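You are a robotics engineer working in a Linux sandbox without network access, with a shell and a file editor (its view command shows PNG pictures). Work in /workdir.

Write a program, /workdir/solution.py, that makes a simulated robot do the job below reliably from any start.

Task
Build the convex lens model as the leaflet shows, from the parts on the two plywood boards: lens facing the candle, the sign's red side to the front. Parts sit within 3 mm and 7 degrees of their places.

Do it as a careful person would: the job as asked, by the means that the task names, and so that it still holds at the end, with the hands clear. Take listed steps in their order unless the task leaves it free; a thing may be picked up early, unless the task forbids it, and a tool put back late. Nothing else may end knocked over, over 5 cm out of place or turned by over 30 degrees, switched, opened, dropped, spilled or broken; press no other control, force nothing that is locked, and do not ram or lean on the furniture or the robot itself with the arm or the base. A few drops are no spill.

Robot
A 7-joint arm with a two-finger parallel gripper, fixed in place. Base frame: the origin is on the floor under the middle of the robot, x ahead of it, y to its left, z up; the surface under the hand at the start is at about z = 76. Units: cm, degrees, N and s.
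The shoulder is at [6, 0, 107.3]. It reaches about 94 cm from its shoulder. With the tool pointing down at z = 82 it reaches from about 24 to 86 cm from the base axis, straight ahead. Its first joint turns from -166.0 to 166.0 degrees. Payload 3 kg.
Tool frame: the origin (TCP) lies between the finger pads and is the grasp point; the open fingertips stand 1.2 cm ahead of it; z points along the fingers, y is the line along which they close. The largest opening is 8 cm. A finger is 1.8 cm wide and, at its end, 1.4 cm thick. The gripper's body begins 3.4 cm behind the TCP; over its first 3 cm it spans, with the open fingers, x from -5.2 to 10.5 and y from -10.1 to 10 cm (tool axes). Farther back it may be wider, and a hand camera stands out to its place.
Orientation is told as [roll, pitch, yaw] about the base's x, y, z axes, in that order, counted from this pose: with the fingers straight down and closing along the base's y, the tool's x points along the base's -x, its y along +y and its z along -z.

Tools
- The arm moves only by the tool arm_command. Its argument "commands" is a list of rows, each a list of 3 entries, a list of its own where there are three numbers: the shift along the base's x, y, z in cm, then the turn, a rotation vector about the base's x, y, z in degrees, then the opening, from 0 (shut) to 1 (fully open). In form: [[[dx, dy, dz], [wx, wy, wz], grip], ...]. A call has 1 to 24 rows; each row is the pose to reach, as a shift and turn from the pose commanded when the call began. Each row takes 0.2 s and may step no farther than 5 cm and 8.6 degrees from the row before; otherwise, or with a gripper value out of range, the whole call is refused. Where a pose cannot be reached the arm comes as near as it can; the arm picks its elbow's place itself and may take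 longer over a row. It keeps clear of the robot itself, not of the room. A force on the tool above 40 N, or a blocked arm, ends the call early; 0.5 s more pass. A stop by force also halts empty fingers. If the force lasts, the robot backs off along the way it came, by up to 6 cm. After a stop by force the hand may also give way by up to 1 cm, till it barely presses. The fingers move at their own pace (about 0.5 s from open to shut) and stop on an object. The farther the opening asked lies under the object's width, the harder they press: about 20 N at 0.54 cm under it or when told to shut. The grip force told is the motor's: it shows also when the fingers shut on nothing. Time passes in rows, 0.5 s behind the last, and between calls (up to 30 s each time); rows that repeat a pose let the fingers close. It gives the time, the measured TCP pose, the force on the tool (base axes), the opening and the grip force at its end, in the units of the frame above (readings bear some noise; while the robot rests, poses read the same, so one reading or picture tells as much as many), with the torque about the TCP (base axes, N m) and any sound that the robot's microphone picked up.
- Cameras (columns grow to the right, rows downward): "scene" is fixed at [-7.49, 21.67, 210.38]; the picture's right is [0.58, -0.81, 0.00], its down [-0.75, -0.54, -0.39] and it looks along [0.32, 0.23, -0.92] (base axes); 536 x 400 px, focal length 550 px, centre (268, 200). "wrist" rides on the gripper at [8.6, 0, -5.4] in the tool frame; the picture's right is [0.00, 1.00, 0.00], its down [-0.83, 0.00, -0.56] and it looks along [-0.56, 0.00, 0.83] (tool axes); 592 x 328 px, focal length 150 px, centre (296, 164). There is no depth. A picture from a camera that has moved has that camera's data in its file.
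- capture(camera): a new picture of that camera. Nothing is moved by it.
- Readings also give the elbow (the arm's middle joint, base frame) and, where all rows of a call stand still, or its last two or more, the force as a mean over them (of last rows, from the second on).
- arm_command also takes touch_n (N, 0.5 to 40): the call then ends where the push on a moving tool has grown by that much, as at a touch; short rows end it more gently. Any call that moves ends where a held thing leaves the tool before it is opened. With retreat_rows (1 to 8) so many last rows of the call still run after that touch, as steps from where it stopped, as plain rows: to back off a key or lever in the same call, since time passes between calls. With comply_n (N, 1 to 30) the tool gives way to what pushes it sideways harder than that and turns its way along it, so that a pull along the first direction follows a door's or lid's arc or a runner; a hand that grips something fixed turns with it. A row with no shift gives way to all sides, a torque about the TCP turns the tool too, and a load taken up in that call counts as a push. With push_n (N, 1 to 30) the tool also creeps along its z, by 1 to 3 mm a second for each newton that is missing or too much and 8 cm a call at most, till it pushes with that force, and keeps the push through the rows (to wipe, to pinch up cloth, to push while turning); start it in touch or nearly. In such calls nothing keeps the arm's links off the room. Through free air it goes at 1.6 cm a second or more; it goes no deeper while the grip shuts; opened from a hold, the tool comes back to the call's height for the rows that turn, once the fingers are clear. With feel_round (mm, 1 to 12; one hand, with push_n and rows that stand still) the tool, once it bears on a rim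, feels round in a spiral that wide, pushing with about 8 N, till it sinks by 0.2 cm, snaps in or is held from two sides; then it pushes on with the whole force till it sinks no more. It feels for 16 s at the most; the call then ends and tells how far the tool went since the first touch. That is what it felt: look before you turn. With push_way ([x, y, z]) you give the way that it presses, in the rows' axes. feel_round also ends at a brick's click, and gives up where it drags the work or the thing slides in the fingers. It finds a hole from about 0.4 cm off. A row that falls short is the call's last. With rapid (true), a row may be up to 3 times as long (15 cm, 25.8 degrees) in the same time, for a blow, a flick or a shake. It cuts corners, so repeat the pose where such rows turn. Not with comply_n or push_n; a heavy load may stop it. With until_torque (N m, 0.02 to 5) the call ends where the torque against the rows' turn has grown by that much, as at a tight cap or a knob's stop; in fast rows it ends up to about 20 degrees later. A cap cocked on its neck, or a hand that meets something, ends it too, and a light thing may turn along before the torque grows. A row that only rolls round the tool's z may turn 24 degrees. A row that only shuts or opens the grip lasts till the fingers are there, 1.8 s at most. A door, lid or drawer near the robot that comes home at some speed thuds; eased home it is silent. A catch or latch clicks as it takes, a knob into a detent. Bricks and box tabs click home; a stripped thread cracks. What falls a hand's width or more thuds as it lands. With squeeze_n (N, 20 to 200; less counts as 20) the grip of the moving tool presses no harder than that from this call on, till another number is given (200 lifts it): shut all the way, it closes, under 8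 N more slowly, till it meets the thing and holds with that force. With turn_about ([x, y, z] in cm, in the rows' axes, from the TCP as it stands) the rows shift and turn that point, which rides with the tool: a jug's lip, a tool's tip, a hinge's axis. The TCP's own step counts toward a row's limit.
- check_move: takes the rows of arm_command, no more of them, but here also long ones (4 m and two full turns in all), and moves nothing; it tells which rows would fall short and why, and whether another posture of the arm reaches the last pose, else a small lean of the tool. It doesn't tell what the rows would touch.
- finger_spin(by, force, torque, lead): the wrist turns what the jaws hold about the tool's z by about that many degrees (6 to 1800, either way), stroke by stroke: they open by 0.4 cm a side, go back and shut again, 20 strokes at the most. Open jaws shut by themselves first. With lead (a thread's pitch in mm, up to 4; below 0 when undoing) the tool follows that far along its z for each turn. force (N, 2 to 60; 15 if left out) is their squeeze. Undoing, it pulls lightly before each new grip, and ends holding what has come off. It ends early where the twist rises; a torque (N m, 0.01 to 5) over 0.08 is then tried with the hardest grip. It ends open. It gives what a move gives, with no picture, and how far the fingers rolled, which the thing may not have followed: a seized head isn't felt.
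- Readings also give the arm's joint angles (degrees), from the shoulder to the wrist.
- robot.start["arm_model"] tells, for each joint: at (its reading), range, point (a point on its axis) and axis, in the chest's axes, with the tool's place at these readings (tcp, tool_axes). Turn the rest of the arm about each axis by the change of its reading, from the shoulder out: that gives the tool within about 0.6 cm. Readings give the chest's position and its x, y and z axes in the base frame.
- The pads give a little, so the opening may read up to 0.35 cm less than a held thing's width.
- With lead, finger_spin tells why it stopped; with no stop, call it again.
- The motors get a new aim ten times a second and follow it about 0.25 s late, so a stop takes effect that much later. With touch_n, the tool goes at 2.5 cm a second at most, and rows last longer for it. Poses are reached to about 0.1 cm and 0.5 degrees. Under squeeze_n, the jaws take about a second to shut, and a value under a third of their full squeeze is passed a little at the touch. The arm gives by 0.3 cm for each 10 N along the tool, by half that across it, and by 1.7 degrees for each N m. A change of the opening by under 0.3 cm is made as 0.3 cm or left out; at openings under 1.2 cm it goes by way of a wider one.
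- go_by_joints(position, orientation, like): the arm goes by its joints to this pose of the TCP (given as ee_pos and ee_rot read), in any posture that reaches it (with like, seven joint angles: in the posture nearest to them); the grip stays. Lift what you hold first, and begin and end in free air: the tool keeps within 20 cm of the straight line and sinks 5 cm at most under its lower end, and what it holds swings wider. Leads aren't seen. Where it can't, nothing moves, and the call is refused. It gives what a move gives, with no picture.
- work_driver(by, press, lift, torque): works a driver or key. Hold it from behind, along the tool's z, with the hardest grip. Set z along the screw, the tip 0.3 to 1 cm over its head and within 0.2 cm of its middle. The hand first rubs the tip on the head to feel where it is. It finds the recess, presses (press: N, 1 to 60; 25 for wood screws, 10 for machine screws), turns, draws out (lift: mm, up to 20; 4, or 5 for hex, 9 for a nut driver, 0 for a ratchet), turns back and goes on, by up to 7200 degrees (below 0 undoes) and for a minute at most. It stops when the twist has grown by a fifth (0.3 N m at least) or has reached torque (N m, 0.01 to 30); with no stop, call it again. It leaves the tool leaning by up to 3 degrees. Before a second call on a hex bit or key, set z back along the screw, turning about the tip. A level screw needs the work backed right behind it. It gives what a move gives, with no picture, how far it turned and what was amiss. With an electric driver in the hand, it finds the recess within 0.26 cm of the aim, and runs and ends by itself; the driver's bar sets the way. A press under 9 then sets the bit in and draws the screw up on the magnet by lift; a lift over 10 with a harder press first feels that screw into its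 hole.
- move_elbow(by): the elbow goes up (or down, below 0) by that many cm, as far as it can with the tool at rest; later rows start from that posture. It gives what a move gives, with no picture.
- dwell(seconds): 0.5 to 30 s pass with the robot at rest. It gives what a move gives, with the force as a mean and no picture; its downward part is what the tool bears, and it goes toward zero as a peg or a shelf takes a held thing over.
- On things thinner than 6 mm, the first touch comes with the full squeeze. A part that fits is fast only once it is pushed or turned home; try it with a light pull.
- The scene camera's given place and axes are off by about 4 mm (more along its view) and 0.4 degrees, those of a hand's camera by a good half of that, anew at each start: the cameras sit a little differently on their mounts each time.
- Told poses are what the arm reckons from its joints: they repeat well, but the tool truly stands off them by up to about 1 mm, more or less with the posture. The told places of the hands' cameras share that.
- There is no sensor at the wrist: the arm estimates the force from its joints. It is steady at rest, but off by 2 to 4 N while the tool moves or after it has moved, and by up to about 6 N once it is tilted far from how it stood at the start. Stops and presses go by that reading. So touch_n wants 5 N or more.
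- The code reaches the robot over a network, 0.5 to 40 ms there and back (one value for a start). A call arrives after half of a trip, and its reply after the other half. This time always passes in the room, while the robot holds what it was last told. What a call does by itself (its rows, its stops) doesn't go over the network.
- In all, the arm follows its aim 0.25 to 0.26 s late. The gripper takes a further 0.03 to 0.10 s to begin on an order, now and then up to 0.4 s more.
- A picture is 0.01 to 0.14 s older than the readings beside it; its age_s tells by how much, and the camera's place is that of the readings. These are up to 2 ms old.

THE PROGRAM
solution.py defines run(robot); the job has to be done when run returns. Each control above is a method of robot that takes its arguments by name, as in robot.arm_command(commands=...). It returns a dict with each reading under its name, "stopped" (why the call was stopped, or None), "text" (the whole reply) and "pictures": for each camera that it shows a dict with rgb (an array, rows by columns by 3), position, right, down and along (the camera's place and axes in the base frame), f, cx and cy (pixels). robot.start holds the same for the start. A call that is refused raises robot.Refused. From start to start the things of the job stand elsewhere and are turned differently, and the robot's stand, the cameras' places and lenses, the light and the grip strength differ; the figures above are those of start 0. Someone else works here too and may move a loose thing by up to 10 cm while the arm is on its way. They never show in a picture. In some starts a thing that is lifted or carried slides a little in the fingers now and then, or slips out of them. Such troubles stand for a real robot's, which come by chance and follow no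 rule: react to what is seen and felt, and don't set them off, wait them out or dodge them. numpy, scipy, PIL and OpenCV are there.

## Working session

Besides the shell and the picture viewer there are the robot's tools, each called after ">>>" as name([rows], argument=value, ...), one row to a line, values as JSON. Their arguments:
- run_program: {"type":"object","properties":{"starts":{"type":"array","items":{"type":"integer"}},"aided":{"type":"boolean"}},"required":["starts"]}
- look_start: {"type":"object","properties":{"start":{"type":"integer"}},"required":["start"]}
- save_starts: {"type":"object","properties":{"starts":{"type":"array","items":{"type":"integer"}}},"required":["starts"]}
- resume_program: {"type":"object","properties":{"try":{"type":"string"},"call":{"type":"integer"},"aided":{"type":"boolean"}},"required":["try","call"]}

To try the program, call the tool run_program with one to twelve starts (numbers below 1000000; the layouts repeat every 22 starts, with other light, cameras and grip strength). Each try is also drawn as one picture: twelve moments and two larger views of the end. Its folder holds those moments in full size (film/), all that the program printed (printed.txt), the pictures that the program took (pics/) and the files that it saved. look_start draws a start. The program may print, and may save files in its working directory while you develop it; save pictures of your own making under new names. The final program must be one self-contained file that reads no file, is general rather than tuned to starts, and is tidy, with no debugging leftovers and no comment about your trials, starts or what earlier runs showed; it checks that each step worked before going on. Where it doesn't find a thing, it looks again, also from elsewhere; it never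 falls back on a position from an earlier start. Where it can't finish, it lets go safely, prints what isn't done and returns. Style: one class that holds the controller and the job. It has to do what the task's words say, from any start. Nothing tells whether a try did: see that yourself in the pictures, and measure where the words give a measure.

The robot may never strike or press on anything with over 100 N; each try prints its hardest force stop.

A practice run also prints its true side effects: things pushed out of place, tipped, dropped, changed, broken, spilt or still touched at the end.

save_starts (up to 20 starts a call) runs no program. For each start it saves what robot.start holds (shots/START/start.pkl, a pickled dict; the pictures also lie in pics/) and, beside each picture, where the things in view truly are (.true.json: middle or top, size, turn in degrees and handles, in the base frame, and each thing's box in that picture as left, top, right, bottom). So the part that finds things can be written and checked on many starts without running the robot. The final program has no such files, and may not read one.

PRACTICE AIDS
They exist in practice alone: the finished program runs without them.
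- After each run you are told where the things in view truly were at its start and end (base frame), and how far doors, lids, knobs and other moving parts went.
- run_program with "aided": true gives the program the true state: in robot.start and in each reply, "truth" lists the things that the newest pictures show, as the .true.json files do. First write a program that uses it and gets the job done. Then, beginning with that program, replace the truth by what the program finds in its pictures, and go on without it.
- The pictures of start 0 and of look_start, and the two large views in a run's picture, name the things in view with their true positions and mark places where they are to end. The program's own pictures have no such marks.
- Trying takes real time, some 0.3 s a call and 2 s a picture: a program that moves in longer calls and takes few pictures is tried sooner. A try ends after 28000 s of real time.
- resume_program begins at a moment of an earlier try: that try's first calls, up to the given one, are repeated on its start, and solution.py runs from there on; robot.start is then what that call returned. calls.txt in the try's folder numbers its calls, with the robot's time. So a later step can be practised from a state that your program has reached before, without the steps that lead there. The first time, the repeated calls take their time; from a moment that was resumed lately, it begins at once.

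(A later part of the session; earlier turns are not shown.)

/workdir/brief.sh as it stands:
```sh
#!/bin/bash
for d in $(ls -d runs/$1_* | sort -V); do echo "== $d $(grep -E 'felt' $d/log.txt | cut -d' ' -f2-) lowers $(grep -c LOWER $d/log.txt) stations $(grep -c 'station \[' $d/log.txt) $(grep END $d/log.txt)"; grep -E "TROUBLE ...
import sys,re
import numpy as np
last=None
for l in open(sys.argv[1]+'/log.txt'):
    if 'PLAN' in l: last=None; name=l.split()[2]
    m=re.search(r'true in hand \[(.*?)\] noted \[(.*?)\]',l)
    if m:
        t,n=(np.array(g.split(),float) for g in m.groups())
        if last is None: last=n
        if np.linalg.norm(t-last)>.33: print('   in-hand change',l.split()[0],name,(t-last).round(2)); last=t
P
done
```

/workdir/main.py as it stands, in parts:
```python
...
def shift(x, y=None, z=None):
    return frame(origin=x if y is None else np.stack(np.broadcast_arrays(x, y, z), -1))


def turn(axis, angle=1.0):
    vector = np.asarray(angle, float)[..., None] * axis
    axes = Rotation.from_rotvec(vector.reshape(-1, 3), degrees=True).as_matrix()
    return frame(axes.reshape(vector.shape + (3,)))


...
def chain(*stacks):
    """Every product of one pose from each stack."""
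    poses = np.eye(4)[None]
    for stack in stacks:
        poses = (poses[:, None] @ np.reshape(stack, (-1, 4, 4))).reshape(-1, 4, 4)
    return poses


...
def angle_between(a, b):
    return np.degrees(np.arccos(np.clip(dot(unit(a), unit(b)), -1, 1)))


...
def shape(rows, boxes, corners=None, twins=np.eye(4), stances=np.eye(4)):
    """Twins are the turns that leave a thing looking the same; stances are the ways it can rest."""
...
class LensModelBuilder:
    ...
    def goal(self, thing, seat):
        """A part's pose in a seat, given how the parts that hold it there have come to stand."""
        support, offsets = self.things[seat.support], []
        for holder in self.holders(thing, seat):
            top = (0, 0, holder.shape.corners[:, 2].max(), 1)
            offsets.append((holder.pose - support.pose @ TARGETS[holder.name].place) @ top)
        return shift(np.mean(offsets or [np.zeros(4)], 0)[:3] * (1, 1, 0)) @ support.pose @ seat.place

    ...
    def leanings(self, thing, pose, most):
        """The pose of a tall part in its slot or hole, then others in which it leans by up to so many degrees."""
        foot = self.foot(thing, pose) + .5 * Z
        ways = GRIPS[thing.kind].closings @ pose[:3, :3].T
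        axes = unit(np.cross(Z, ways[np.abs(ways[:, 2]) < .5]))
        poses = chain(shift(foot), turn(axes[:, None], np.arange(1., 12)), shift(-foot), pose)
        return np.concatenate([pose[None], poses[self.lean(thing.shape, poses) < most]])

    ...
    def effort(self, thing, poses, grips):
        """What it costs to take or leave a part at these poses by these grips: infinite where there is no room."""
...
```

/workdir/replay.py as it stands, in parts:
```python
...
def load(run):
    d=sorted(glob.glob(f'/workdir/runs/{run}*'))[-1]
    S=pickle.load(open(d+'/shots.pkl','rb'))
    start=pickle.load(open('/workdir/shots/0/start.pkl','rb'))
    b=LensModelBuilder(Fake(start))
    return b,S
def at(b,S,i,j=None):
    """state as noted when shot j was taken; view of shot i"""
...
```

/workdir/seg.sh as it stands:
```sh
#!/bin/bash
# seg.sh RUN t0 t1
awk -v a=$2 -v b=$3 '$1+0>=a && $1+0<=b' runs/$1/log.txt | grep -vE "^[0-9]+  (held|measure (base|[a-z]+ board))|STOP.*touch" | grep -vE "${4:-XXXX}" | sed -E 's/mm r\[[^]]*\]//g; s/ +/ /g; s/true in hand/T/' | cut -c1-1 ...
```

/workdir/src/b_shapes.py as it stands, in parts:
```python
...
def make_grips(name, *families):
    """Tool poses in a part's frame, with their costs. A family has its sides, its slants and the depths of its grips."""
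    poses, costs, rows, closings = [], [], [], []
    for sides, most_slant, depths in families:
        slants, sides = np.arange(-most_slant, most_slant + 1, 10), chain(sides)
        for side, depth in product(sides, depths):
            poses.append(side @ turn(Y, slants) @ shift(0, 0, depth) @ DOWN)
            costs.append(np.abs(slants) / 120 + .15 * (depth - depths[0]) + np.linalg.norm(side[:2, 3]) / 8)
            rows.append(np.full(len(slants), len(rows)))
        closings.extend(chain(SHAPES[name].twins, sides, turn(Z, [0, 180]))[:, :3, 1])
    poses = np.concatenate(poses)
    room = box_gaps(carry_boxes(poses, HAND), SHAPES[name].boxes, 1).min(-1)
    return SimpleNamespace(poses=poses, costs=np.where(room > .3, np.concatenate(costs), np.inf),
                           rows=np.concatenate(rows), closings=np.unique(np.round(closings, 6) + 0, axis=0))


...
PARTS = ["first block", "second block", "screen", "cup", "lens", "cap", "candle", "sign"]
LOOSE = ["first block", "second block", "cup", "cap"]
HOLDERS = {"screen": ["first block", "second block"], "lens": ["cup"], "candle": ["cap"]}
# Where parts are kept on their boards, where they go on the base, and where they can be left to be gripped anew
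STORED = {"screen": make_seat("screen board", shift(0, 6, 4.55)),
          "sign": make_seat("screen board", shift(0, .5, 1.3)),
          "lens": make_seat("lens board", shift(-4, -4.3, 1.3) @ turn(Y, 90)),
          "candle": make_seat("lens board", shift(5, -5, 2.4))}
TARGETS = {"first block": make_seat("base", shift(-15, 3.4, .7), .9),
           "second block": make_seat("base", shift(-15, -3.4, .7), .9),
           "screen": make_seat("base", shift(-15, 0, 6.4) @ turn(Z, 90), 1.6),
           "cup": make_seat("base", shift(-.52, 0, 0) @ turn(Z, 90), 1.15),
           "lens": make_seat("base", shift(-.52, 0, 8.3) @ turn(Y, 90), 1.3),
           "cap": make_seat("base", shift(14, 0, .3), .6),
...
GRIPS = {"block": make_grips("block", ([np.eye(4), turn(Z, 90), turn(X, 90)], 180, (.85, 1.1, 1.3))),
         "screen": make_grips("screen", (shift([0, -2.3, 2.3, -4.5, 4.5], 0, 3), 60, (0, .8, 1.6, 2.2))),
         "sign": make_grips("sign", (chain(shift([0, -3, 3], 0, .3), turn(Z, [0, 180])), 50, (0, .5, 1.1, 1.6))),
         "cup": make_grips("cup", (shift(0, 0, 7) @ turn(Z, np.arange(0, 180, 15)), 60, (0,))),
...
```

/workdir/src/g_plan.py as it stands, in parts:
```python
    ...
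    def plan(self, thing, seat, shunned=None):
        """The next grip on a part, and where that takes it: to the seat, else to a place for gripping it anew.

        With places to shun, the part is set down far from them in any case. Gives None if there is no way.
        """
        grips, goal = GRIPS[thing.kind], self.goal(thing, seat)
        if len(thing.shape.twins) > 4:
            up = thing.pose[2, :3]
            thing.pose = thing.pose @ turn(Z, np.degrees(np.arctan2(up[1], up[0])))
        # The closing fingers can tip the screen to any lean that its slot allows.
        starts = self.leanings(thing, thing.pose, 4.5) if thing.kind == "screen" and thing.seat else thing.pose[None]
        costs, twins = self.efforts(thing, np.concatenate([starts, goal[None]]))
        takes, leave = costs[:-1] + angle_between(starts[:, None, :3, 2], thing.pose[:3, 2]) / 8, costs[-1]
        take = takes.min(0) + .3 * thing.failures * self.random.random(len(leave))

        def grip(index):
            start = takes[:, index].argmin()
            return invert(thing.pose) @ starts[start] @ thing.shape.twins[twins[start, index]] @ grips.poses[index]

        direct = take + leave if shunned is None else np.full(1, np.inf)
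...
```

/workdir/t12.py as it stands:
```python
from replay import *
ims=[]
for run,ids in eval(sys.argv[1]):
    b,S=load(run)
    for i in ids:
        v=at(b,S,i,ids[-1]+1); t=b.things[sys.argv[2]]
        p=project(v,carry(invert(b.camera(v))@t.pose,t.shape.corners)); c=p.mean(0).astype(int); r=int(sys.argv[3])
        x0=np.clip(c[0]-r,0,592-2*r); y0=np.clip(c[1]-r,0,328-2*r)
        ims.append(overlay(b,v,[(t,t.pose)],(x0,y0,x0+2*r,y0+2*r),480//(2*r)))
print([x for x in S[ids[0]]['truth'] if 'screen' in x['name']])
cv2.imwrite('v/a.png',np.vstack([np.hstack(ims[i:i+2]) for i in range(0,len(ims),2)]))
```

```bash
cd /workdir && python3 - <<'P'
def sub(f,a,b):
    s=open(f).read(); assert a in s,(f,a); open(f,'w').write(s.replace(a,b,1))
f='src/b_shapes.py'
sub(f,'''            costs.append(np.abs(slants) / 120 + .15 * (depth - depths[0]) + np.linalg.norm(side[:2, 3]) / 8)
''','''            costs.append(np.abs(slants) / 120 + (np.abs(side - sides[0])[:3, 3].sum() + depth - depths[0]) / 7)
''')
sub(f,'(shift([0, -2.3, 2.3, -4.5, 4.5], 0, 3), 60, (0, .8, 1.6, 2.2))','(shift([0, -2.3, 2.3, -4.5, 4.5], 0, [[3], [3.8], [4.6], [5.2]]), 60, [0])')
sub(f,'(chain(shift([0, -3, 3], 0, .3), turn(Z, [0, 180])), 50, (0, .5, 1.1, 1.6))','(chain(shift([0, -1.5, 1.5, -3, 3], 0, [[.4], [.9], [1.4], [1.9]]), turn(Z, [0, 180])), 50, [0])')
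sub('src/g_plan.py','''        # The closing fingers can tip the screen to any lean that its slot allows.
        starts = self.leanings(thing, thing.pose, 4.5) if thing.kind == "screen" and thing.seat else thing.pose[None]
''','''        # The closing fingers can tip a plate to any lean that its slot allows.
        starts = self.leanings(thing, thing.pose, 4.5) if thing.name in PLATES and thing.seat else thing.pose[None]
''')
sub(f,'HOLDERS = {','PLATES = ["screen", "sign"]\nHOLDERS = {')
P
./build.sh; cat > t11.py <<'P'
from replay import *
for run in sys.argv[1:]:
    b,S=load(run); k=next(i for i,s in enumerate(S) if s['held'])-1
    at(b,S,k); print(run,end=' ')
    for n in PARTS:
        t=b.things[n]; t0=time.time(); w=b.plan(t,TARGETS[n])
        if n in STORED or w is None: print(n,w and (w.grip[:3,3].round(1).tolist(),int(angle_between((t.pose@w.grip)[:3,2],-Z)),'' if w.seat is TARGETS[n] else 'ST'),end=' ')
        t.pose=b.goal(t,TARGETS[n]); t.seat=TARGETS[n]
    print()
P
python3 t11.py $(ls runs | grep -E '^02[56]') | tr -d "(),'" | sed 's/-0.0/0/g; s/0\.0/0/g'
```

```text
025_start10 screen [4.5 -0.6 3.0] 40  lens [0.8 -0.8 0] 45  candle [0 0 1.5] 0  sign [0 -0.4 0.9] 10  
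025_start11 screen [0 0 3.0] 1  lens [1.0 -0.6 0] 30  candle [0 0 1.5] 0  sign [0 0 0.9] 5  
025_start12 screen [0 -0.3 3.8] 9  lens [0.8 -0.8 0] 45  candle [0 0 1.5] 0  sign [0 0 0.4] 0  
025_start13 screen [0 0 3.0] 2  lens [1.0 -0.6 0] 30  candle [0 0 1.5] 0  sign [0 0 0.4] 0  
025_start14 screen [2.3 -0.3 3.8] 10  lens [1.0 -0.6 0] 30  candle [0 0 1.5] 0  sign [0 -0.1 0.9] 10  
025_start15 screen [0 -0.2 3.8] 9  lens [1.0 -0.5 0] 30  candle [0 0 1.5] 0  sign [0 0 0.9] 2  
025_start6 screen [0 -0.5 3.8] 10  lens [1.0 -0.6 0] 30  candle [0 0 1.5] 0  sign [0 0 0.4] 0  
026_start16 screen [0 -0.3 3.8] 10  lens [1.0 -0.6 0] 30  candle [0 0 1.5] 0  sign [0 -0.1 0.9] 1  
026_start17 screen [0 -0.3 3.0] 3  lens [0.8 -0.8 0] 45  candle [0 0 1.5] 0  sign [1.5 0 1.4] 9  
026_start18 screen [0 -0.5 5.2] 39  lens [1.0 -0.5 0] 30  candle [0 0 1.5] 0  sign [0 -0.2 0.9] 10  
026_start19 screen [0 0 3.0] 3  lens [1.0 -0.6 0] 30  candle [0 0 1.5] 0  sign [0 0 0.9] 1  
026_start20 screen [0 0 3.0] 1  lens [1.0 -0.5 0] 30  candle [0 0 1.5] 1  sign [0 0 0.9] 0  
026_start21 screen [0 0 3.0] 3  lens [1.0 -0.6 0] 30  candle [0 0 1.5] 0  sign [0 0 0.9] 2  
```

```bash
cd /workdir && grep -h "PLAN lens" runs/026_start1[689]/log.txt runs/025_start1[14]/log.txt | cut -c1-120; cat > t13.py <<'P'
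from replay import *
b,S=load('026_start16'); k=next(i for i,s in enumerate(S) if s['held']=='lens')-1
at(b,S,k); t=b.things['lens']
G=GRIPS['lens']
for pose in (t.pose,b.goal(t,TARGETS['lens'])):
    P=(pose@t.shape.twins)[:,None]; c=b.effort(t,P,G.poses); tools=P@G.poses
    sl=angle_between(tools[...,:3,2],-Z)
    print(sorted((int(s),round(x,2)) for s,x in zip(sl[:,0],c[:,0]) if np.isfinite(x)))
P
python3 t13.py | sed 's/np.float64//g'
```

```text
336 PLAN lens [63.43 23.27 78.98] h146.8 t87.8 tool tilt 30.0 grip [ 1.  -0.5 -0. ] station None
572 PLAN lens [56.58 33.58 78.96] h131.5 t89.7 tool tilt 30.0 grip [ 1.  -0.5 -0. ] station None
380 PLAN lens [46.89 21.89 78.93] h130.8 t87.6 tool tilt 30.0 grip [ 1.  -0.6 -0. ] station None
397 PLAN lens [48.06 24.73 79.01] h127.0 t88.3 tool tilt 30.0 grip [ 1.  -0.6  0. ] station None
339 PLAN lens [58.24 29.89 78.95] h131.8 t88.9 tool tilt 30.0 grip [ 1.  -0.6  0. ] station None
[(30, (0.7)), (45, (1.06))]
[(0, (0.39)), (0, (0.85))]
```

>>> run_program(starts=[6,17,12,10,7,13], aided=true)

```text
start 6: the program ran to its end; ended at 985 s after 541 calls; force stops 0; side effects: none; picture: runs/027_start6/film.png
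truly, at the start (base frame, cm): lens model base middle [40.7, 49.6, 77.8], turned 161.0 degrees; slotted block middle [22.3, 69.8, 79.2], turned -108.0 degrees; slotted block middle [10.5, 70.8, 79.2], turned -20.0 degrees; white screen board middle [20.1, 80.7, 82.1], turned -45.0 degrees; red title sign middle [16.3, 77.0, 78.9], turned -45.0 degrees; slit paper cup middle [66.6, 34.5, 81.4], turned 40.0 degrees; round glass lens middle [59.8, 29.5, 78.9], turned -140.0 degrees; green bottle cap middle [61.7, 25.0, 78.5], turned 166.0 degrees; yellow candle middle [65.1, 22.2, 80.0], turned 130.0 degrees
truly, at the end (base frame, cm): lens model base middle [40.4, 49.1, 77.8], turned 163.0 degrees; slotted block middle [53.7, 41.4, 79.1], turned -17.0 degrees; slotted block middle [55.7, 47.9, 79.1], turned -17.0 degrees; white screen board middle [54.7, 44.6, 84.8], turned -107.0 degrees; red title sign middle [35.7, 55.9, 80.3], turned 163.0 degrees; slit paper cup middle [41.0, 48.9, 82.2], turned 72.0 degrees; round glass lens middle [41.0, 49.0, 86.7], turned 72.0 degrees; green bottle cap middle [27.1, 53.4, 78.7], turned 95.0 degrees; yellow candle middle [27.1, 53.4, 81.7], turned -150.0 degrees; lens parts board middle [65.7, 29.2, 76.8], turned -50.0 degrees
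truly, parts that move: lighter trigger slides from 0 (shut) to 8 (open) mm: -0 at the start, -0 to -0 on the way, -0 at the end; matchbox tray slides from 0 (shut) to 98 (open) mm: 0 at the start, 0 to 0 on the way, 0 at the end
The model is built.

start 17: the program ran to its end; ended at 650 s after 312 calls; force stops 0; side effects: none; picture: runs/027_start17/film.png
truly, at the start (base frame, cm): lens model base middle [24.2, 48.6, 77.8], turned 149.0 degrees; slotted block middle [-6.7, 67.9, 77.2], turned 106.0 degrees; slotted block middle [1.2, 74.1, 79.2], turned 85.0 degrees; white screen board middle [8.5, 79.0, 82.1], turned -43.0 degrees; red title sign middle [4.9, 75.1, 78.9], turned -43.0 degrees; slit paper cup middle [49.1, 36.3, 81.4], turned -139.0 degrees; round glass lens middle [43.1, 28.7, 78.9], turned -136.0 degrees; green bottle cap middle [59.5, 27.7, 78.5], turned 52.0 degrees; yellow candle middle [48.9, 21.7, 80.0], turned 134.0 degrees; screen parts board middle [4.5, 74.8, 76.8], turned -43.0 degrees
truly, at the end (base frame, cm): lens model base middle [24.2, 48.6, 77.8], turned 149.0 degrees; slotted block middle [35.3, 38.0, 79.1], turned -32.0 degrees; slotted block middle [38.9, 43.8, 79.1], turned 148.0 degrees; white screen board middle [37.1, 40.9, 84.8], turned -121.0 degrees; red title sign middle [21.1, 56.3, 79.8], turned 149.0 degrees; slit paper cup middle [24.7, 48.3, 82.2], turned -121.0 degrees; round glass lens middle [24.6, 48.3, 86.7], turned 59.0 degrees; green bottle cap middle [12.3, 55.8, 78.7], turned 47.0 degrees; yellow candle middle [12.3, 55.8, 81.7], turned -136.0 degrees
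truly, parts that move: lighter trigger slides from 0 (shut) to 8 (open) mm: -0 at the start, -0 to -0 on the way, -0 at the end; matchbox tray slides from 0 (shut) to 98 (open) mm: 0 at the start, 0 to 0 on the way, 0 at the end
The model is built.

start 12: the program ran to its end; ended at 761 s after 364 calls; force stops 0; side effects: none; picture: runs/027_start12/film.png
truly, at the start (base frame, cm): lens model base middle [28.8, 51.6, 77.8], turned -44.0 degrees; slotted block middle [7.5, 65.7, 77.2], turned -37.0 degrees; slotted block middle [-0.3, 66.6, 79.2], turned -53.0 degrees; white screen board middle [4.7, 81.1, 82.1], turned -44.0 degrees; red title sign middle [1.0, 77.3, 78.9], turned -44.0 degrees; slit paper cup middle [50.7, 37.4, 81.4], turned 17.0 degrees; round glass lens middle [42.5, 27.3, 78.9], turned -129.0 degrees; green bottle cap middle [34.9, 24.0, 77.5], turned 137.0 degrees; yellow candle middle [49.0, 21.1, 80.0], turned 141.0 degrees; lens parts board middle [48.4, 28.1, 76.8], turned -39.0 degrees
truly, at the end (base frame, cm): lens model base middle [28.8, 51.6, 77.8], turned -44.0 degrees; slotted block middle [20.5, 64.5, 79.1], turned -45.0 degrees; slotted block middle [15.7, 59.6, 79.1], turned 135.0 degrees; white screen board middle [18.1, 62.1, 84.8], turned -135.0 degrees; red title sign middle [30.0, 43.4, 79.8], turned -44.0 degrees; slit paper cup middle [28.4, 51.8, 82.2], turned -134.0 degrees; round glass lens middle [28.5, 51.8, 86.7], turned -135.0 degrees; green bottle cap middle [38.8, 41.8, 78.7], turned 103.0 degrees; yellow candle middle [38.8, 41.8, 81.7], turned -11.0 degrees
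truly, parts that move: lighter trigger slides from 0 (shut) to 8 (open) mm: -0 at the start, -0 to -0 on the way, -0 at the end; matchbox tray slides from 0 (shut) to 98 (open) mm: 0 at the start, 0 to 0 on the way, 0 at the end
The model is built.

start 10: the program ran to its end; ended at 740 s after 344 calls; force stops 0; side effects: none; picture: runs/027_start10/film.png
truly, at the start (base frame, cm): lens model base middle [43.2, 65.0, 77.8], turned -47.0 degrees; slotted block middle [6.4, 76.4, 79.2], turned -173.0 degrees; slotted block middle [11.3, 69.3, 77.2], turned 57.0 degrees; white screen board middle [17.7, 86.3, 82.1], turned -37.0 degrees; red title sign middle [14.5, 82.0, 78.9], turned -37.0 degrees; slit paper cup middle [59.8, 41.3, 81.4], turned 64.0 degrees; round glass lens middle [52.7, 32.8, 78.9], turned -130.0 degrees; green bottle cap middle [70.3, 38.6, 77.5], turned 142.0 degrees; yellow candle middle [59.3, 26.5, 80.0], turned 140.0 degrees; lens parts board middle [58.6, 33.6, 76.8], turned -40.0 degrees
truly, at the end (base frame, cm): lens model base middle [43.2, 65.0, 77.8], turned -47.0 degrees; slotted block middle [30.4, 73.6, 79.1], turned -48.0 degrees; slotted block middle [35.4, 78.3, 79.1], turned 133.0 degrees; white screen board middle [33.0, 76.0, 84.8], turned -137.0 degrees; red title sign middle [44.2, 56.8, 79.8], turned -47.0 degrees; slit paper cup middle [42.9, 65.3, 82.2], turned -137.0 degrees; round glass lens middle [43.0, 65.4, 86.7], turned -137.0 degrees; green bottle cap middle [52.8, 55.0, 78.7], turned -135.0 degrees; yellow candle middle [52.8, 55.0, 81.7], turned 85.0 degrees
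truly, parts that move: lighter trigger slides from 0 (shut) to 8 (open) mm: -0 at the start, -0 to -0 on the way, -0 at the end
The model is built.

start 7: the program ran to its end; ended at 695 s after 327 calls; force stops 0; side effects: none; picture: runs/027_start7/film.png
truly, at the start (base frame, cm): lens model base middle [38.7, 55.1, 77.8], turned -57.0 degrees; slotted block middle [3.8, 79.2, 79.2], turned 23.0 degrees; slotted block middle [22.9, 76.4, 77.2], turned 9.0 degrees; white screen board middle [12.7, 77.4, 82.1], turned -40.0 degrees; red title sign middle [9.2, 73.4, 78.9], turned -40.0 degrees; slit paper cup middle [59.7, 32.7, 81.4], turned 10.0 degrees; round glass lens middle [50.8, 27.4, 78.9], turned -147.0 degrees; green bottle cap middle [59.8, 15.5, 77.6], turned 59.0 degrees; yellow candle middle [55.2, 19.4, 80.0], turned 123.0 degrees
truly, at the end (base frame, cm): lens model base middle [38.7, 55.1, 77.8], turned -57.0 degrees; slotted block middle [33.4, 69.5, 79.1], turned 122.0 degrees; slotted block middle [27.7, 65.8, 79.1], turned 122.0 degrees; white screen board middle [30.5, 67.6, 84.8], turned 33.0 degrees; red title sign middle [38.1, 46.8, 79.8], turned -57.0 degrees; slit paper cup middle [38.4, 55.4, 82.2], turned 33.0 degrees; round glass lens middle [38.4, 55.3, 86.7], turned -147.0 degrees; green bottle cap middle [46.3, 43.3, 78.7], turned -40.0 degrees; yellow candle middle [46.3, 43.4, 81.7], turned 109.0 degrees
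truly, parts that move: lighter trigger slides from 0 (shut) to 8 (open) mm: -0 at the start, -0 to -0 on the way, -0 at the end; matchbox tray slides from 0 (shut) to 98 (open) mm: 0 at the start, 0 to 0 on the way, 0 at the end
The model is built.

start 13: the program ran to its end; ended at 805 s after 385 calls; force stops 0; side effects: none; picture: runs/027_start13/film.png
truly, at the start (base frame, cm): lens model base middle [32.2, 55.4, 77.8], turned -60.0 degrees; slotted block middle [10.5, 68.2, 79.2], turned -46.0 degrees; slotted block middle [17.5, 77.4, 77.2], turned 129.0 degrees; white screen board middle [9.0, 78.8, 82.1], turned -52.0 degrees; red title sign middle [4.8, 75.6, 78.9], turned -52.0 degrees; slit paper cup middle [60.4, 32.3, 81.4], turned 13.0 degrees; round glass lens middle [46.0, 27.6, 78.9], turned -127.0 degrees; green bottle cap middle [53.9, 25.4, 78.5], turned 145.0 degrees; yellow candle middle [52.7, 21.7, 80.0], turned 143.0 degrees; screen parts board middle [4.4, 75.3, 76.8], turned -52.0 degrees
truly, at the end (base frame, cm): lens model base middle [32.2, 55.4, 77.8], turned -60.0 degrees; slotted block middle [27.7, 70.1, 79.1], turned 119.0 degrees; slotted block middle [21.8, 66.8, 79.1], turned -61.0 degrees; white screen board middle [24.9, 68.3, 84.8], turned -150.0 degrees; red title sign middle [31.2, 47.2, 79.8], turned -60.0 degrees; slit paper cup middle [31.9, 55.9, 82.2], turned -151.0 degrees; round glass lens middle [31.9, 55.7, 86.7], turned 33.0 degrees; green bottle cap middle [39.3, 43.3, 78.7], turned -72.0 degrees; yellow candle middle [39.3, 43.4, 81.7], turned -104.0 degrees
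truly, parts that move: lighter trigger slides from 0 (shut) to 8 (open) mm: -0 at the start, -0 to -0 on the way, -0 at the end; matchbox tray slides from 0 (shut) to 98 (open) mm: 0 at the start, 0 to 0 on the way, 0 at the end
The model is built.
```

```bash
cd /workdir && ./brief.sh 027 30
```

```text
== runs/027_start6 felt 78.44 seen 78.4 lowers 42 stations 0 985 END cpu 137 shots 144
619 TROUBLE the sign doesn't go into its place
641  SLID sign d[-6.4 -0.1 -8.1]mm r[ -0.  -11.1  -0. ]
712 TROUBLE the sign doesn't go into its place
733  SLID sign d[-1.6 -0.  -0.6]mm r[ 0.  1. -0.]
796 PLAN sign none
796 TROUBLE no grip takes the sign to its place
921 TROUBLE the sign doesn't go into its place
943  SLID sign d[-2.7 -0.  -4.2]mm r[-0.  -6.8 -0. ]
   in-hand change 255 screen [0.12 0.05 0.59]
   in-hand change 323 cup [0.12 0.03 0.72]
   in-hand change 540 sign [-0.09  0.09  0.6 ]
   in-hand change 664 sign [ 0.09 -0.17 -0.29]
   in-hand change 848 sign [-0.3   0.04  0.51]
== runs/027_start7 felt 78.45 seen 78.63 lowers 10 stations 2 695 END cpu 103 shots 101
== runs/027_start10 felt 78.39 seen 78.52 lowers 10 stations 2 740 END cpu 101 shots 102
== runs/027_start12 felt 78.36 seen 78.81 lowers 11 stations 2 761 END cpu 103 shots 109
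326 INSPECT screen False [0.25 1.91] [-0.22 -0.12 -0.01]
   in-hand change 296 screen [ 0.21 -0.04  0.74]
   in-hand change 477 lens [ 0.04 -0.04  0.49]
== runs/027_start13 felt 78.43 seen 78.22 lowers 13 stations 2 805 END cpu 119 shots 113
440 INSPECT screen False [0.23 0.6 ] [-0.12  0.19  0.  ]
== runs/027_start17 felt 78.4 seen 78.2 lowers 10 stations 1 650 END cpu 92 shots 95
   in-hand change 375 cup [-0.01 -0.05  0.65]
```

```bash
cd /workdir && ./seg.sh 027_start6 525 560; echo ..; ./seg.sh 027_start6 612 660; echo ..;  ./seg.sh 027_start6 705 860 | cut -c1-150; echo ..; ./seg.sh 027_start6 915 990 "INSPECT [^s]|measure [^s]"
```

```text
528 measure sign [76] True 0.75 d[0.5 0.4 0. ]
532 measure sign [76, 77] True 0.73 d[0.5 0.1 0. ]
540 T [-0.12 0.09 1.02] noted [-0.03 0. 0.42]
540 picked w 0.27 16.1
545 T [ 0.05 -0.07 1.05] noted [-0.03 -0.03 0.42]
549 T [-0.02 -0.05 1.08] noted [-0.03 0.06 0.42]
555 LOWER sign from d[ 1.1 -0.6 12.8] -> d[ 1.6 -0.9 10.7] left 1.07 F [ 2.8 -1.6 -7.1]
556 T [-0.06 -0.01 0.96] noted [-0.02 0.07 0.42]
..
617 LOWER sign from d[ 0.4 1. 13.6] -> d[-0.2 1. 9.3] left 0.93 F [ 0.4 -1.4 -1.1]
619 TROUBLE the sign doesn't go into its place
628 T [-0.1 0.08 0.85] noted [-0.03 0.06 0.42]
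636 LOWER sign from d[0. 0.6 8.2] -> d[-0.4 -0.9 3.3] left 0.33 F [ 0. -0.6 -5.2]
637 sag 0.33
641 T [-0.01 0.08 0.82] noted [-0.03 -0.08 0.75]
641 SLID sign d[-6.4 -0.1 -8.1]
646 T [-0.1 -0.04 0.82] noted [-0.68 -0.1 -0.06]
650 T [-0.02 -0.02 0.78] noted [-0.67 -0.01 -0.06]
656 LOWER sign from d[-0. -0.6 14.3] -> d[ 0.4 -0.3 11.7] left 1.17 F [ 0.2 -1.7 -5.8]
657 T [ 0. -0. 0.8] noted [-0.67 0.01 -0.07]
..
705 T [-0.05 -0.04 0.72] noted [-0.67 -0.02 -0.06]
711 LOWER sign from d[-0.4 0.9 13.9] -> d[-0.6 0.8 11.9] left 1.19 F [ 2.4 -0.4 0.7]
712 TROUBLE the sign doesn't go into its place
721 T [-0.01 0.07 0.8 ] noted [-0.67 0.04 -0.06]
728 LOWER sign from d[ 0.3 0.5 11.8] -> d[ 0.3 0.8 10.7] left 1.07 F [0.1 0.3 0.4]
729 sag 1.07
733 T [-0.01 0.08 0.77] noted [-0.87 -0.08 0.99]
733 SLID sign d[-1.6 -0. -0.6]
736 T [-0.05 -0.05 0.77] noted [-1.03 -0.08 0.93]
741 T [ 0.01 -0. 0.72] noted [-1.03 -0.03 0.92]
748 LOWER sign from d[-0.3 -0.2 13.3] -> d[-0.6 -0.5 3.9] left 0.39 F [-1.1 -0.1 1.9]
760 measure sign [107, 108] False 0.30 d[0. 0. 0.]
765 locate screen board [109] 12 None []
765 measure sign [107, 108, 109] False 0.25 d[0. 0. 0.]
770 locate screen board [110] 12 None []
770 measure sign [107, 108, 109, 110] False 0.21 d[0. 0. 0.]
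773 locate sign [111] 12 [35.97 56.13 80.97] h162.2 t0.0 seat0 ['0.82/1.07', '0.82/1.07']
778 locate sign [111, 112] 2.5 [35.23 56.36 80.99] h162.4 t0.0 seat0 ['1.55/2.95', '1.54/2.96']
786 locate sign [111, 112, 113] 2.5 [35.31 56.29 80.75] h-17.6 t176.6 seat0 ['2.02/4.42', '1.87/4.52']
796 locate lens board [114] 12 None []
796 locate sign [111, 112, 113, 114] 2.5 [35.25 56.31 80.73] h-17.2 t176.1 seat0 ['2.47/5.17', '2.41/5.47']
796 PLAN sign none
796 TROUBLE no grip takes the sign to its place
804 locate sign [115] 12 [34.93 56.27 80.94] h161.7 t0.0 seat0 ['0.57/1.11', '0.42/0.91']
810 locate sign [115, 116] 2.5 [35.21 56.23 80.61] h-17.7 t172.6 seat0 ['1.32/2.27', '1.32/2.29']
818 locate screen board [117] 12 None []
818 locate sign [115, 116, 117] 2.5 [35.36 56.21 80.87] h162.4 t0.0 seat0 ['1.78/4.61', '1.75/4.59']
826 locate screen board [118] 12 None []
826 locate sign [115, 116, 117, 118] 2.5 [35.34 56.23 80.88] h162.4 t0.1 seat0 ['2.44/6.07', '2.09/6.15']
826 PLAN sign [35.34 56.23 80.88] h162.4 t0.1 tool tilt 0.0 grip [ 0. -0. 0.9] station None
836 measure sign [119] True 0.82 d[-0.2 -0.1 0. ]
841 measure sign [119, 120] True 0.81 d[ 0.1 -0.2 -0. ]
848 T [-0.28 0.04 1.45] noted [0.02 0. 0.94]
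848 picked w 0.27 16.5
850 T [-0.23 0.04 1.41] noted [ 0.02 -0.08 0.94]
855 T [-0.23 0.06 1.4 ] noted [ 0.02 -0.04 0.94]
860 LOWER sign from d[-0.1 0.1 12.9] -> d[-0. -0.5 9.5] left 0.95 F [-0.1 -0.5 0.9]
..
919 LOWER sign from d[ 0.4 -1.4 13.2] -> d[ 0.5 -1.4 9.2] left 0.92 F [-0.2 0.1 -0.2]
921 TROUBLE the sign doesn't go into its place
931 T [-0.24 -0.11 1.42] noted [ 0.02 -0.1 0.94]
938 LOWER sign from d[ 0.3 -0.4 9.3] -> d[ 0.8 -0.7 9.2] left 0.92 F [-0.2 -0.4 0.4]
939 sag 0.92
943 T [-0.21 -0.07 1.45] noted [0.01 0. 1.86]
943 SLID sign d[-2.7 -0. -4.2]
947 T [-0.21 0.06 1.44] noted [-0.26 0. 1.44]
952 T [-0.21 -0. 1.38] noted [-0.26 -0.08 1.44]
956 LOWER sign from d[-0.1 0.2 12.5] -> d[-0.2 -0.4 8.1] left 0.81 F [-0.4 -0.2 0. ]
963 locate screen board [137] 12 None []
967 measure sign [137, 138] True 0.50 d[ 0.1 -1.3 -8.4]
967 INSPECT sign True [0.18 3.3 ] [-0.03 -0.17 -0. ]
967 CHECK
980 measure second block [139, 140, 141, 142] True 0.56 d[-0. -0.4 -0. ]
980 INSPECT second block True [0.07 1.37] [-0.06 -0.04 -0. ]
980 measure screen [139, 140, 141, 142] True 0.67 d[-2. -0.4 0. ]
980 INSPECT screen True [0.13 1.79] [-0.12 0.05 0. ]
980 measure sign [139, 140, 141, 142] True 0.38 d[ 0.1 -0.3 -0. ]
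980 INSPECT sign True [0.21 5.73] [-0.02 -0.21 -0. ]
985 END cpu 137 shots 144
```

```bash
cd /workdir && python3 t12.py "[('027_start6',[137,138]),('027_start6',[141,142])]" sign 80 >/dev/null; python3 - <<'P'
from replay import *
b,S=load('027_start6')
for i in (77,78,79,80,81,82,92,93,94,95,106,107,112,120,121,122,135,136,137):
    t=[x for x in S[i].get('truth') or [] if 'sign' in x['name']]
    print(i,round(S[i]['reading']['clock']),[(x['centre'],x['yaw'],x['tilt'],x['foot_top_z']) for x in t])
P
```

```text
77 532 [([16.4, 77.0, 78.9], -45.0, 0, [76.4, 81.4])]
78 540 [([16.4, 77.1, 82.8], -45.0, 0, [80.3, 85.3])]
79 545 [([36.2, 56.5, 83.7], 161.0, 1, [81.1, 86.2])]
80 549 [([36.2, 56.4, 80.8], 161.0, 1, [78.2, 83.4])]
81 556 [([36.1, 56.5, 80.8], 161.0, 7, [77.7, 83.8])]
82 563 [([36.3, 56.3, 80.8], 161.0, 7, [77.8, 83.9])]
92 646 [([35.5, 56.6, 83.6], 161.0, 11, [80.3, 87.0])]
93 650 [([35.2, 56.4, 80.7], 161.0, 12, [77.3, 84.0])]
94 657 [([35.2, 56.3, 80.8], 162.0, 8, [77.7, 84.0])]
95 664 [([35.2, 56.3, 80.9], 162.0, 8, [77.8, 84.0])]
106 741 [([35.0, 56.3, 81.8], 162.0, 5, [78.9, 84.7])]
107 756 [([35.1, 56.2, 80.4], 163.0, 8, [77.3, 83.5])]
112 778 [([35.1, 56.2, 80.4], 163.0, 8, [77.3, 83.5])]
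120 841 [([35.1, 56.2, 80.4], 163.0, 8, [77.3, 83.5])]
121 848 [([35.1, 56.3, 84.8], 163.0, 8, [81.7, 87.9])]
122 850 [([35.6, 56.0, 83.9], 162.0, 8, [80.8, 87.0])]
135 947 [([35.8, 55.8, 84.4], 163.0, 0, [81.9, 86.9])]
136 952 [([35.8, 55.8, 81.5], 163.0, 0, [78.9, 84.0])]
137 963 [([35.7, 55.9, 80.3], 163.0, 7, [77.3, 83.4])]
```

View /workdir/v/a.png

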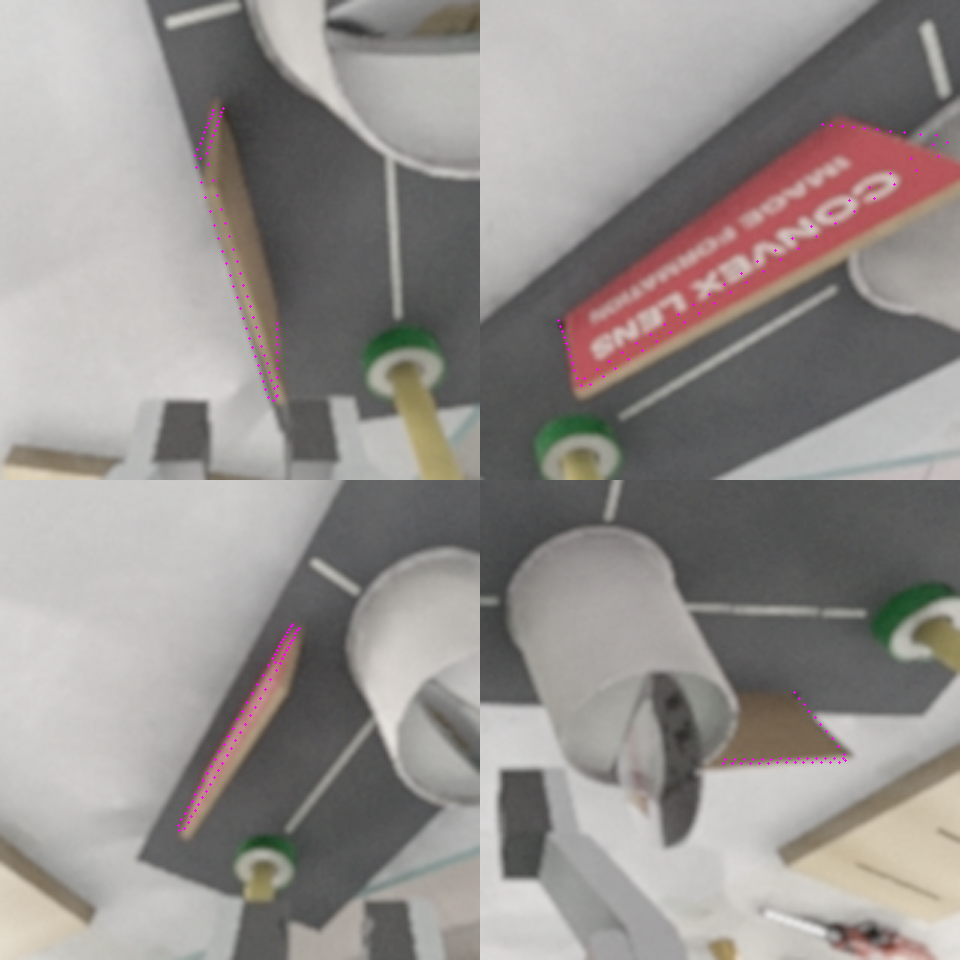

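```bash
cd /workdir; ls; wc -l src/*.py; cat build.sh; cat dev.py
```

```text
__pycache__
brief.sh
build.sh
cam.py
cstat.py
dev.py
devtruth.py
devview.py
exp.py
geo.py
istat.py
istat2.py
main.py
pics
r1.py
replay.py
runs
seg.sh
shots
solution.py
src
src_v1
src_v2
start0
t1.py
t10.py
t11.py
t12.py
t13.py
t2.py
t3.py
t4.py
t5.py
t6.py
t7.py
t8.py
t9.py
tr.py
up.py
v
  123 src/a_math.py
   18 src/b_const.py
  247 src/b_shapes.py
  152 src/b_views.py
   35 src/b_x.py
  212 src/c_arm.py
   57 src/d_look.py
  203 src/e_find.py
  193 src/f_survey.py
  120 src/g_plan.py
  175 src/h_handle.py
  112 src/i_job.py
 1647 total
#!/bin/bash
cd /workdir; cat src/[a-z]_*.py > main.py
import sys,pickle,time,traceback; sys.path.insert(0,'/workdir')
from main import *
np.set_printoptions(precision=2,suppress=True,linewidth=200)
def pv(p): return f"{p[:3,3].round(2)} h{heading(p):.1f} t{angle_between(p[:3,2],Z):.1f}"
def dv(a,b,axes=None):
    A=np.eye(3) if axes is None else axes[:3,:3]
    return f"d{((b[:3,3]-a[:3,3])@A*10).round(1)}mm r{(turn_between(a,b)@A).round(1)}"
TRUE={'block':'slotted block','screen':'white screen board','sign':'red title sign','cup':'slit paper cup','lens':'round glass lens','cap':'green bottle cap','candle':'yellow candle'}
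ALL=[None]+list(TARGETS.values())+list(STORED.values())+SPARE_SEATS['sign']
ALL=[x if x is None else x for x in ALL]
def sid(seat): return next(i for i,x in enumerate(ALL) if x is seat)
class Dev(LensModelBuilder):
    def __init__(s,robot):
        s.lines=[];s.shots=[];s.ags=[];s.cpu=time.process_time();super().__init__(robot)
    def say(s,*a): s.lines.append(f"{s.reading['clock']:.0f} "+' '.join(map(str,a)))
    def view(s,shot):
        v=super().view(shot); v.id=len(s.shots)
        s.shots.append(dict(shot=shot,reading={k:x for k,x in s.reading.items() if k not in('pictures','truth')},poses={n:t.pose for n,t in s.things.items()},seats={n:sid(t.seat) for n,t in s.things.items()},held=s.held and s.held.name,in_hand=s.in_hand,gripped=s.gripped,mount=s.mount_error,table=s.table))
        return v
    def command(s,path,hold=0,**o):
        r=super().command(path,hold,**o)
        if r or 'sound' in s.reading['text']: s.say('   STOP',(r or '').replace('the force on the tool changed by as much as was asked; the commanded pose now lies on the row','touch;')[:45],s.reading['force'],s.reading.get('sound'),'w',s.reading['width'])
        return r
    def locate(s,t,views,m,r,*a):
        f=super().locate(t,views,m,r,*a); s.say(' locate',t.name,[getattr(v,'id',-1) for v in views],r,pv(f[0].pose)+f' seat{sid(f[0].seat)}' if f else None,[f"{x.got:.2f}/{x.most:.2f}" for x in f[:2]]); return f
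    def agreement(s,*a):
        s.ag=super().agreement(*a); s.ags=s.ags[-1:]+[round(s.ag,2)]; return s.ag
    def measure(s,t,views,*a,**k):
        p=t.pose;r=super().measure(t,views,*a,**k); s.say(' measure',t.name,[v.id for v in views],r,f"{s.ag:.2f}",dv(p,t.pose,s.base.pose)); return r
    def measure_held(s,v):
        p=s.gripped
        try: return super().measure_held(v)
        finally: s.say(' held',s.held.kind,[v.id],dv(p,s.in_hand),'w',s.reading['width'])
    def find_in_hand(s,t):
        p=s.gripped; super().find_in_hand(t); s.say(' SLID',t.kind,dv(p,s.in_hand))
    def touch_down(s,*a):
        r=super().touch_down(*a); s.say(' sag',round(r,2)); return r
    def plan(s,t,*a):
        way=super().plan(t,*a)
        if not way: s.say('PLAN',t.name,'none'); return way
        g,st=way.grip,(None if way.seat is a[0] else way.pose); s.say('PLAN',t.name,pv(t.pose),'tool tilt',angle_between((t.pose@g)[:3,2],-Z).round(),'grip',g[:3,3].round(1),'station',None if st is None else pv(st)); return way
    def pick(s,t,g):
        try: return super().pick(t,g)
        finally: s.say(' picked w',s.reading['width'],s.reading['grasp_force'])
    def lower(s,tool,*a):
        e=dv(tool,s.tool(),s.base.pose);f0=s.reading['force'];r=super().lower(tool,*a); s.say(' LOWER',s.held.kind,'from',e,'->',dv(tool,s.tool(),s.base.pose),f"left {r:.2f}",'F',np.subtract(s.reading['force'],f0).round(1)); return r
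    def sits_well(s,t,*a):
        r=super().sits_well(t,*a)
        if t.seat is TARGETS[t.name]: s.say('INSPECT',t.name,r,np.round(s.misplacement(t),2),((invert(s.base.pose)@t.pose)[:3,3]-TARGETS[t.name].place[:3,3]).round(2))
        return r
    def check_model(s):
        s.say('CHECK'); return super().check_model()
    def report(s,t): s.say('TROUBLE',t)
    def look(s):
        r=s.robot.capture(camera="wrist"); v=s.view(r["pictures"]["wrist"]); s.shots[-1]['truth']=tr=r.get('truth')
        if tr and s.held:
            c=[t for t in tr if t['name']==TRUE[s.held.kind]]
            if c:
                c=min(c,key=lambda t:np.linalg.norm(np.subtract(t['centre'],s.tool()[:3,3])))
                s.say('   true in hand',carry(invert(s.tool()),[c['centre']])[0],'noted',carry(s.in_hand,[{'cup':(0,0,3.8),'candle':(0,0,0)}.get(s.held.kind,(0,0,0))])[0])
        return v
    def feel_base(s):
        z=s.base.pose[2,3]; h=super().feel_base(); s.say('felt',round(h,2),'seen',round(z,2)); return h
    def calibrate(s,*a):
        super().calibrate(*a); s.say('calib',dv(np.eye(4),s.mount_error),pv(s.base.pose),f"{s.ag:.2f}")
    def finish(b):
        for n in PARTS:
            if not b.things[n].done: b.say('NOT DONE',n)
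        b.say('END cpu',round(time.process_time()-b.cpu),'shots',len(b.shots))
        pickle.dump([(x['reading']['clock'],x.get('truth')) for x in b.shots],open('truths.pkl','wb'))
        open('log.txt','w').write('\n'.join(b.lines)+'\n'); pickle.dump(b.shots,open('shots.pkl','wb'))
def run(robot):
    b=Dev(robot)
    try: b.build()
    except Exception: b.lines.append(traceback.format_exc()[-900:]); print(b.lines[-1][-100:])
    b.finish()
```

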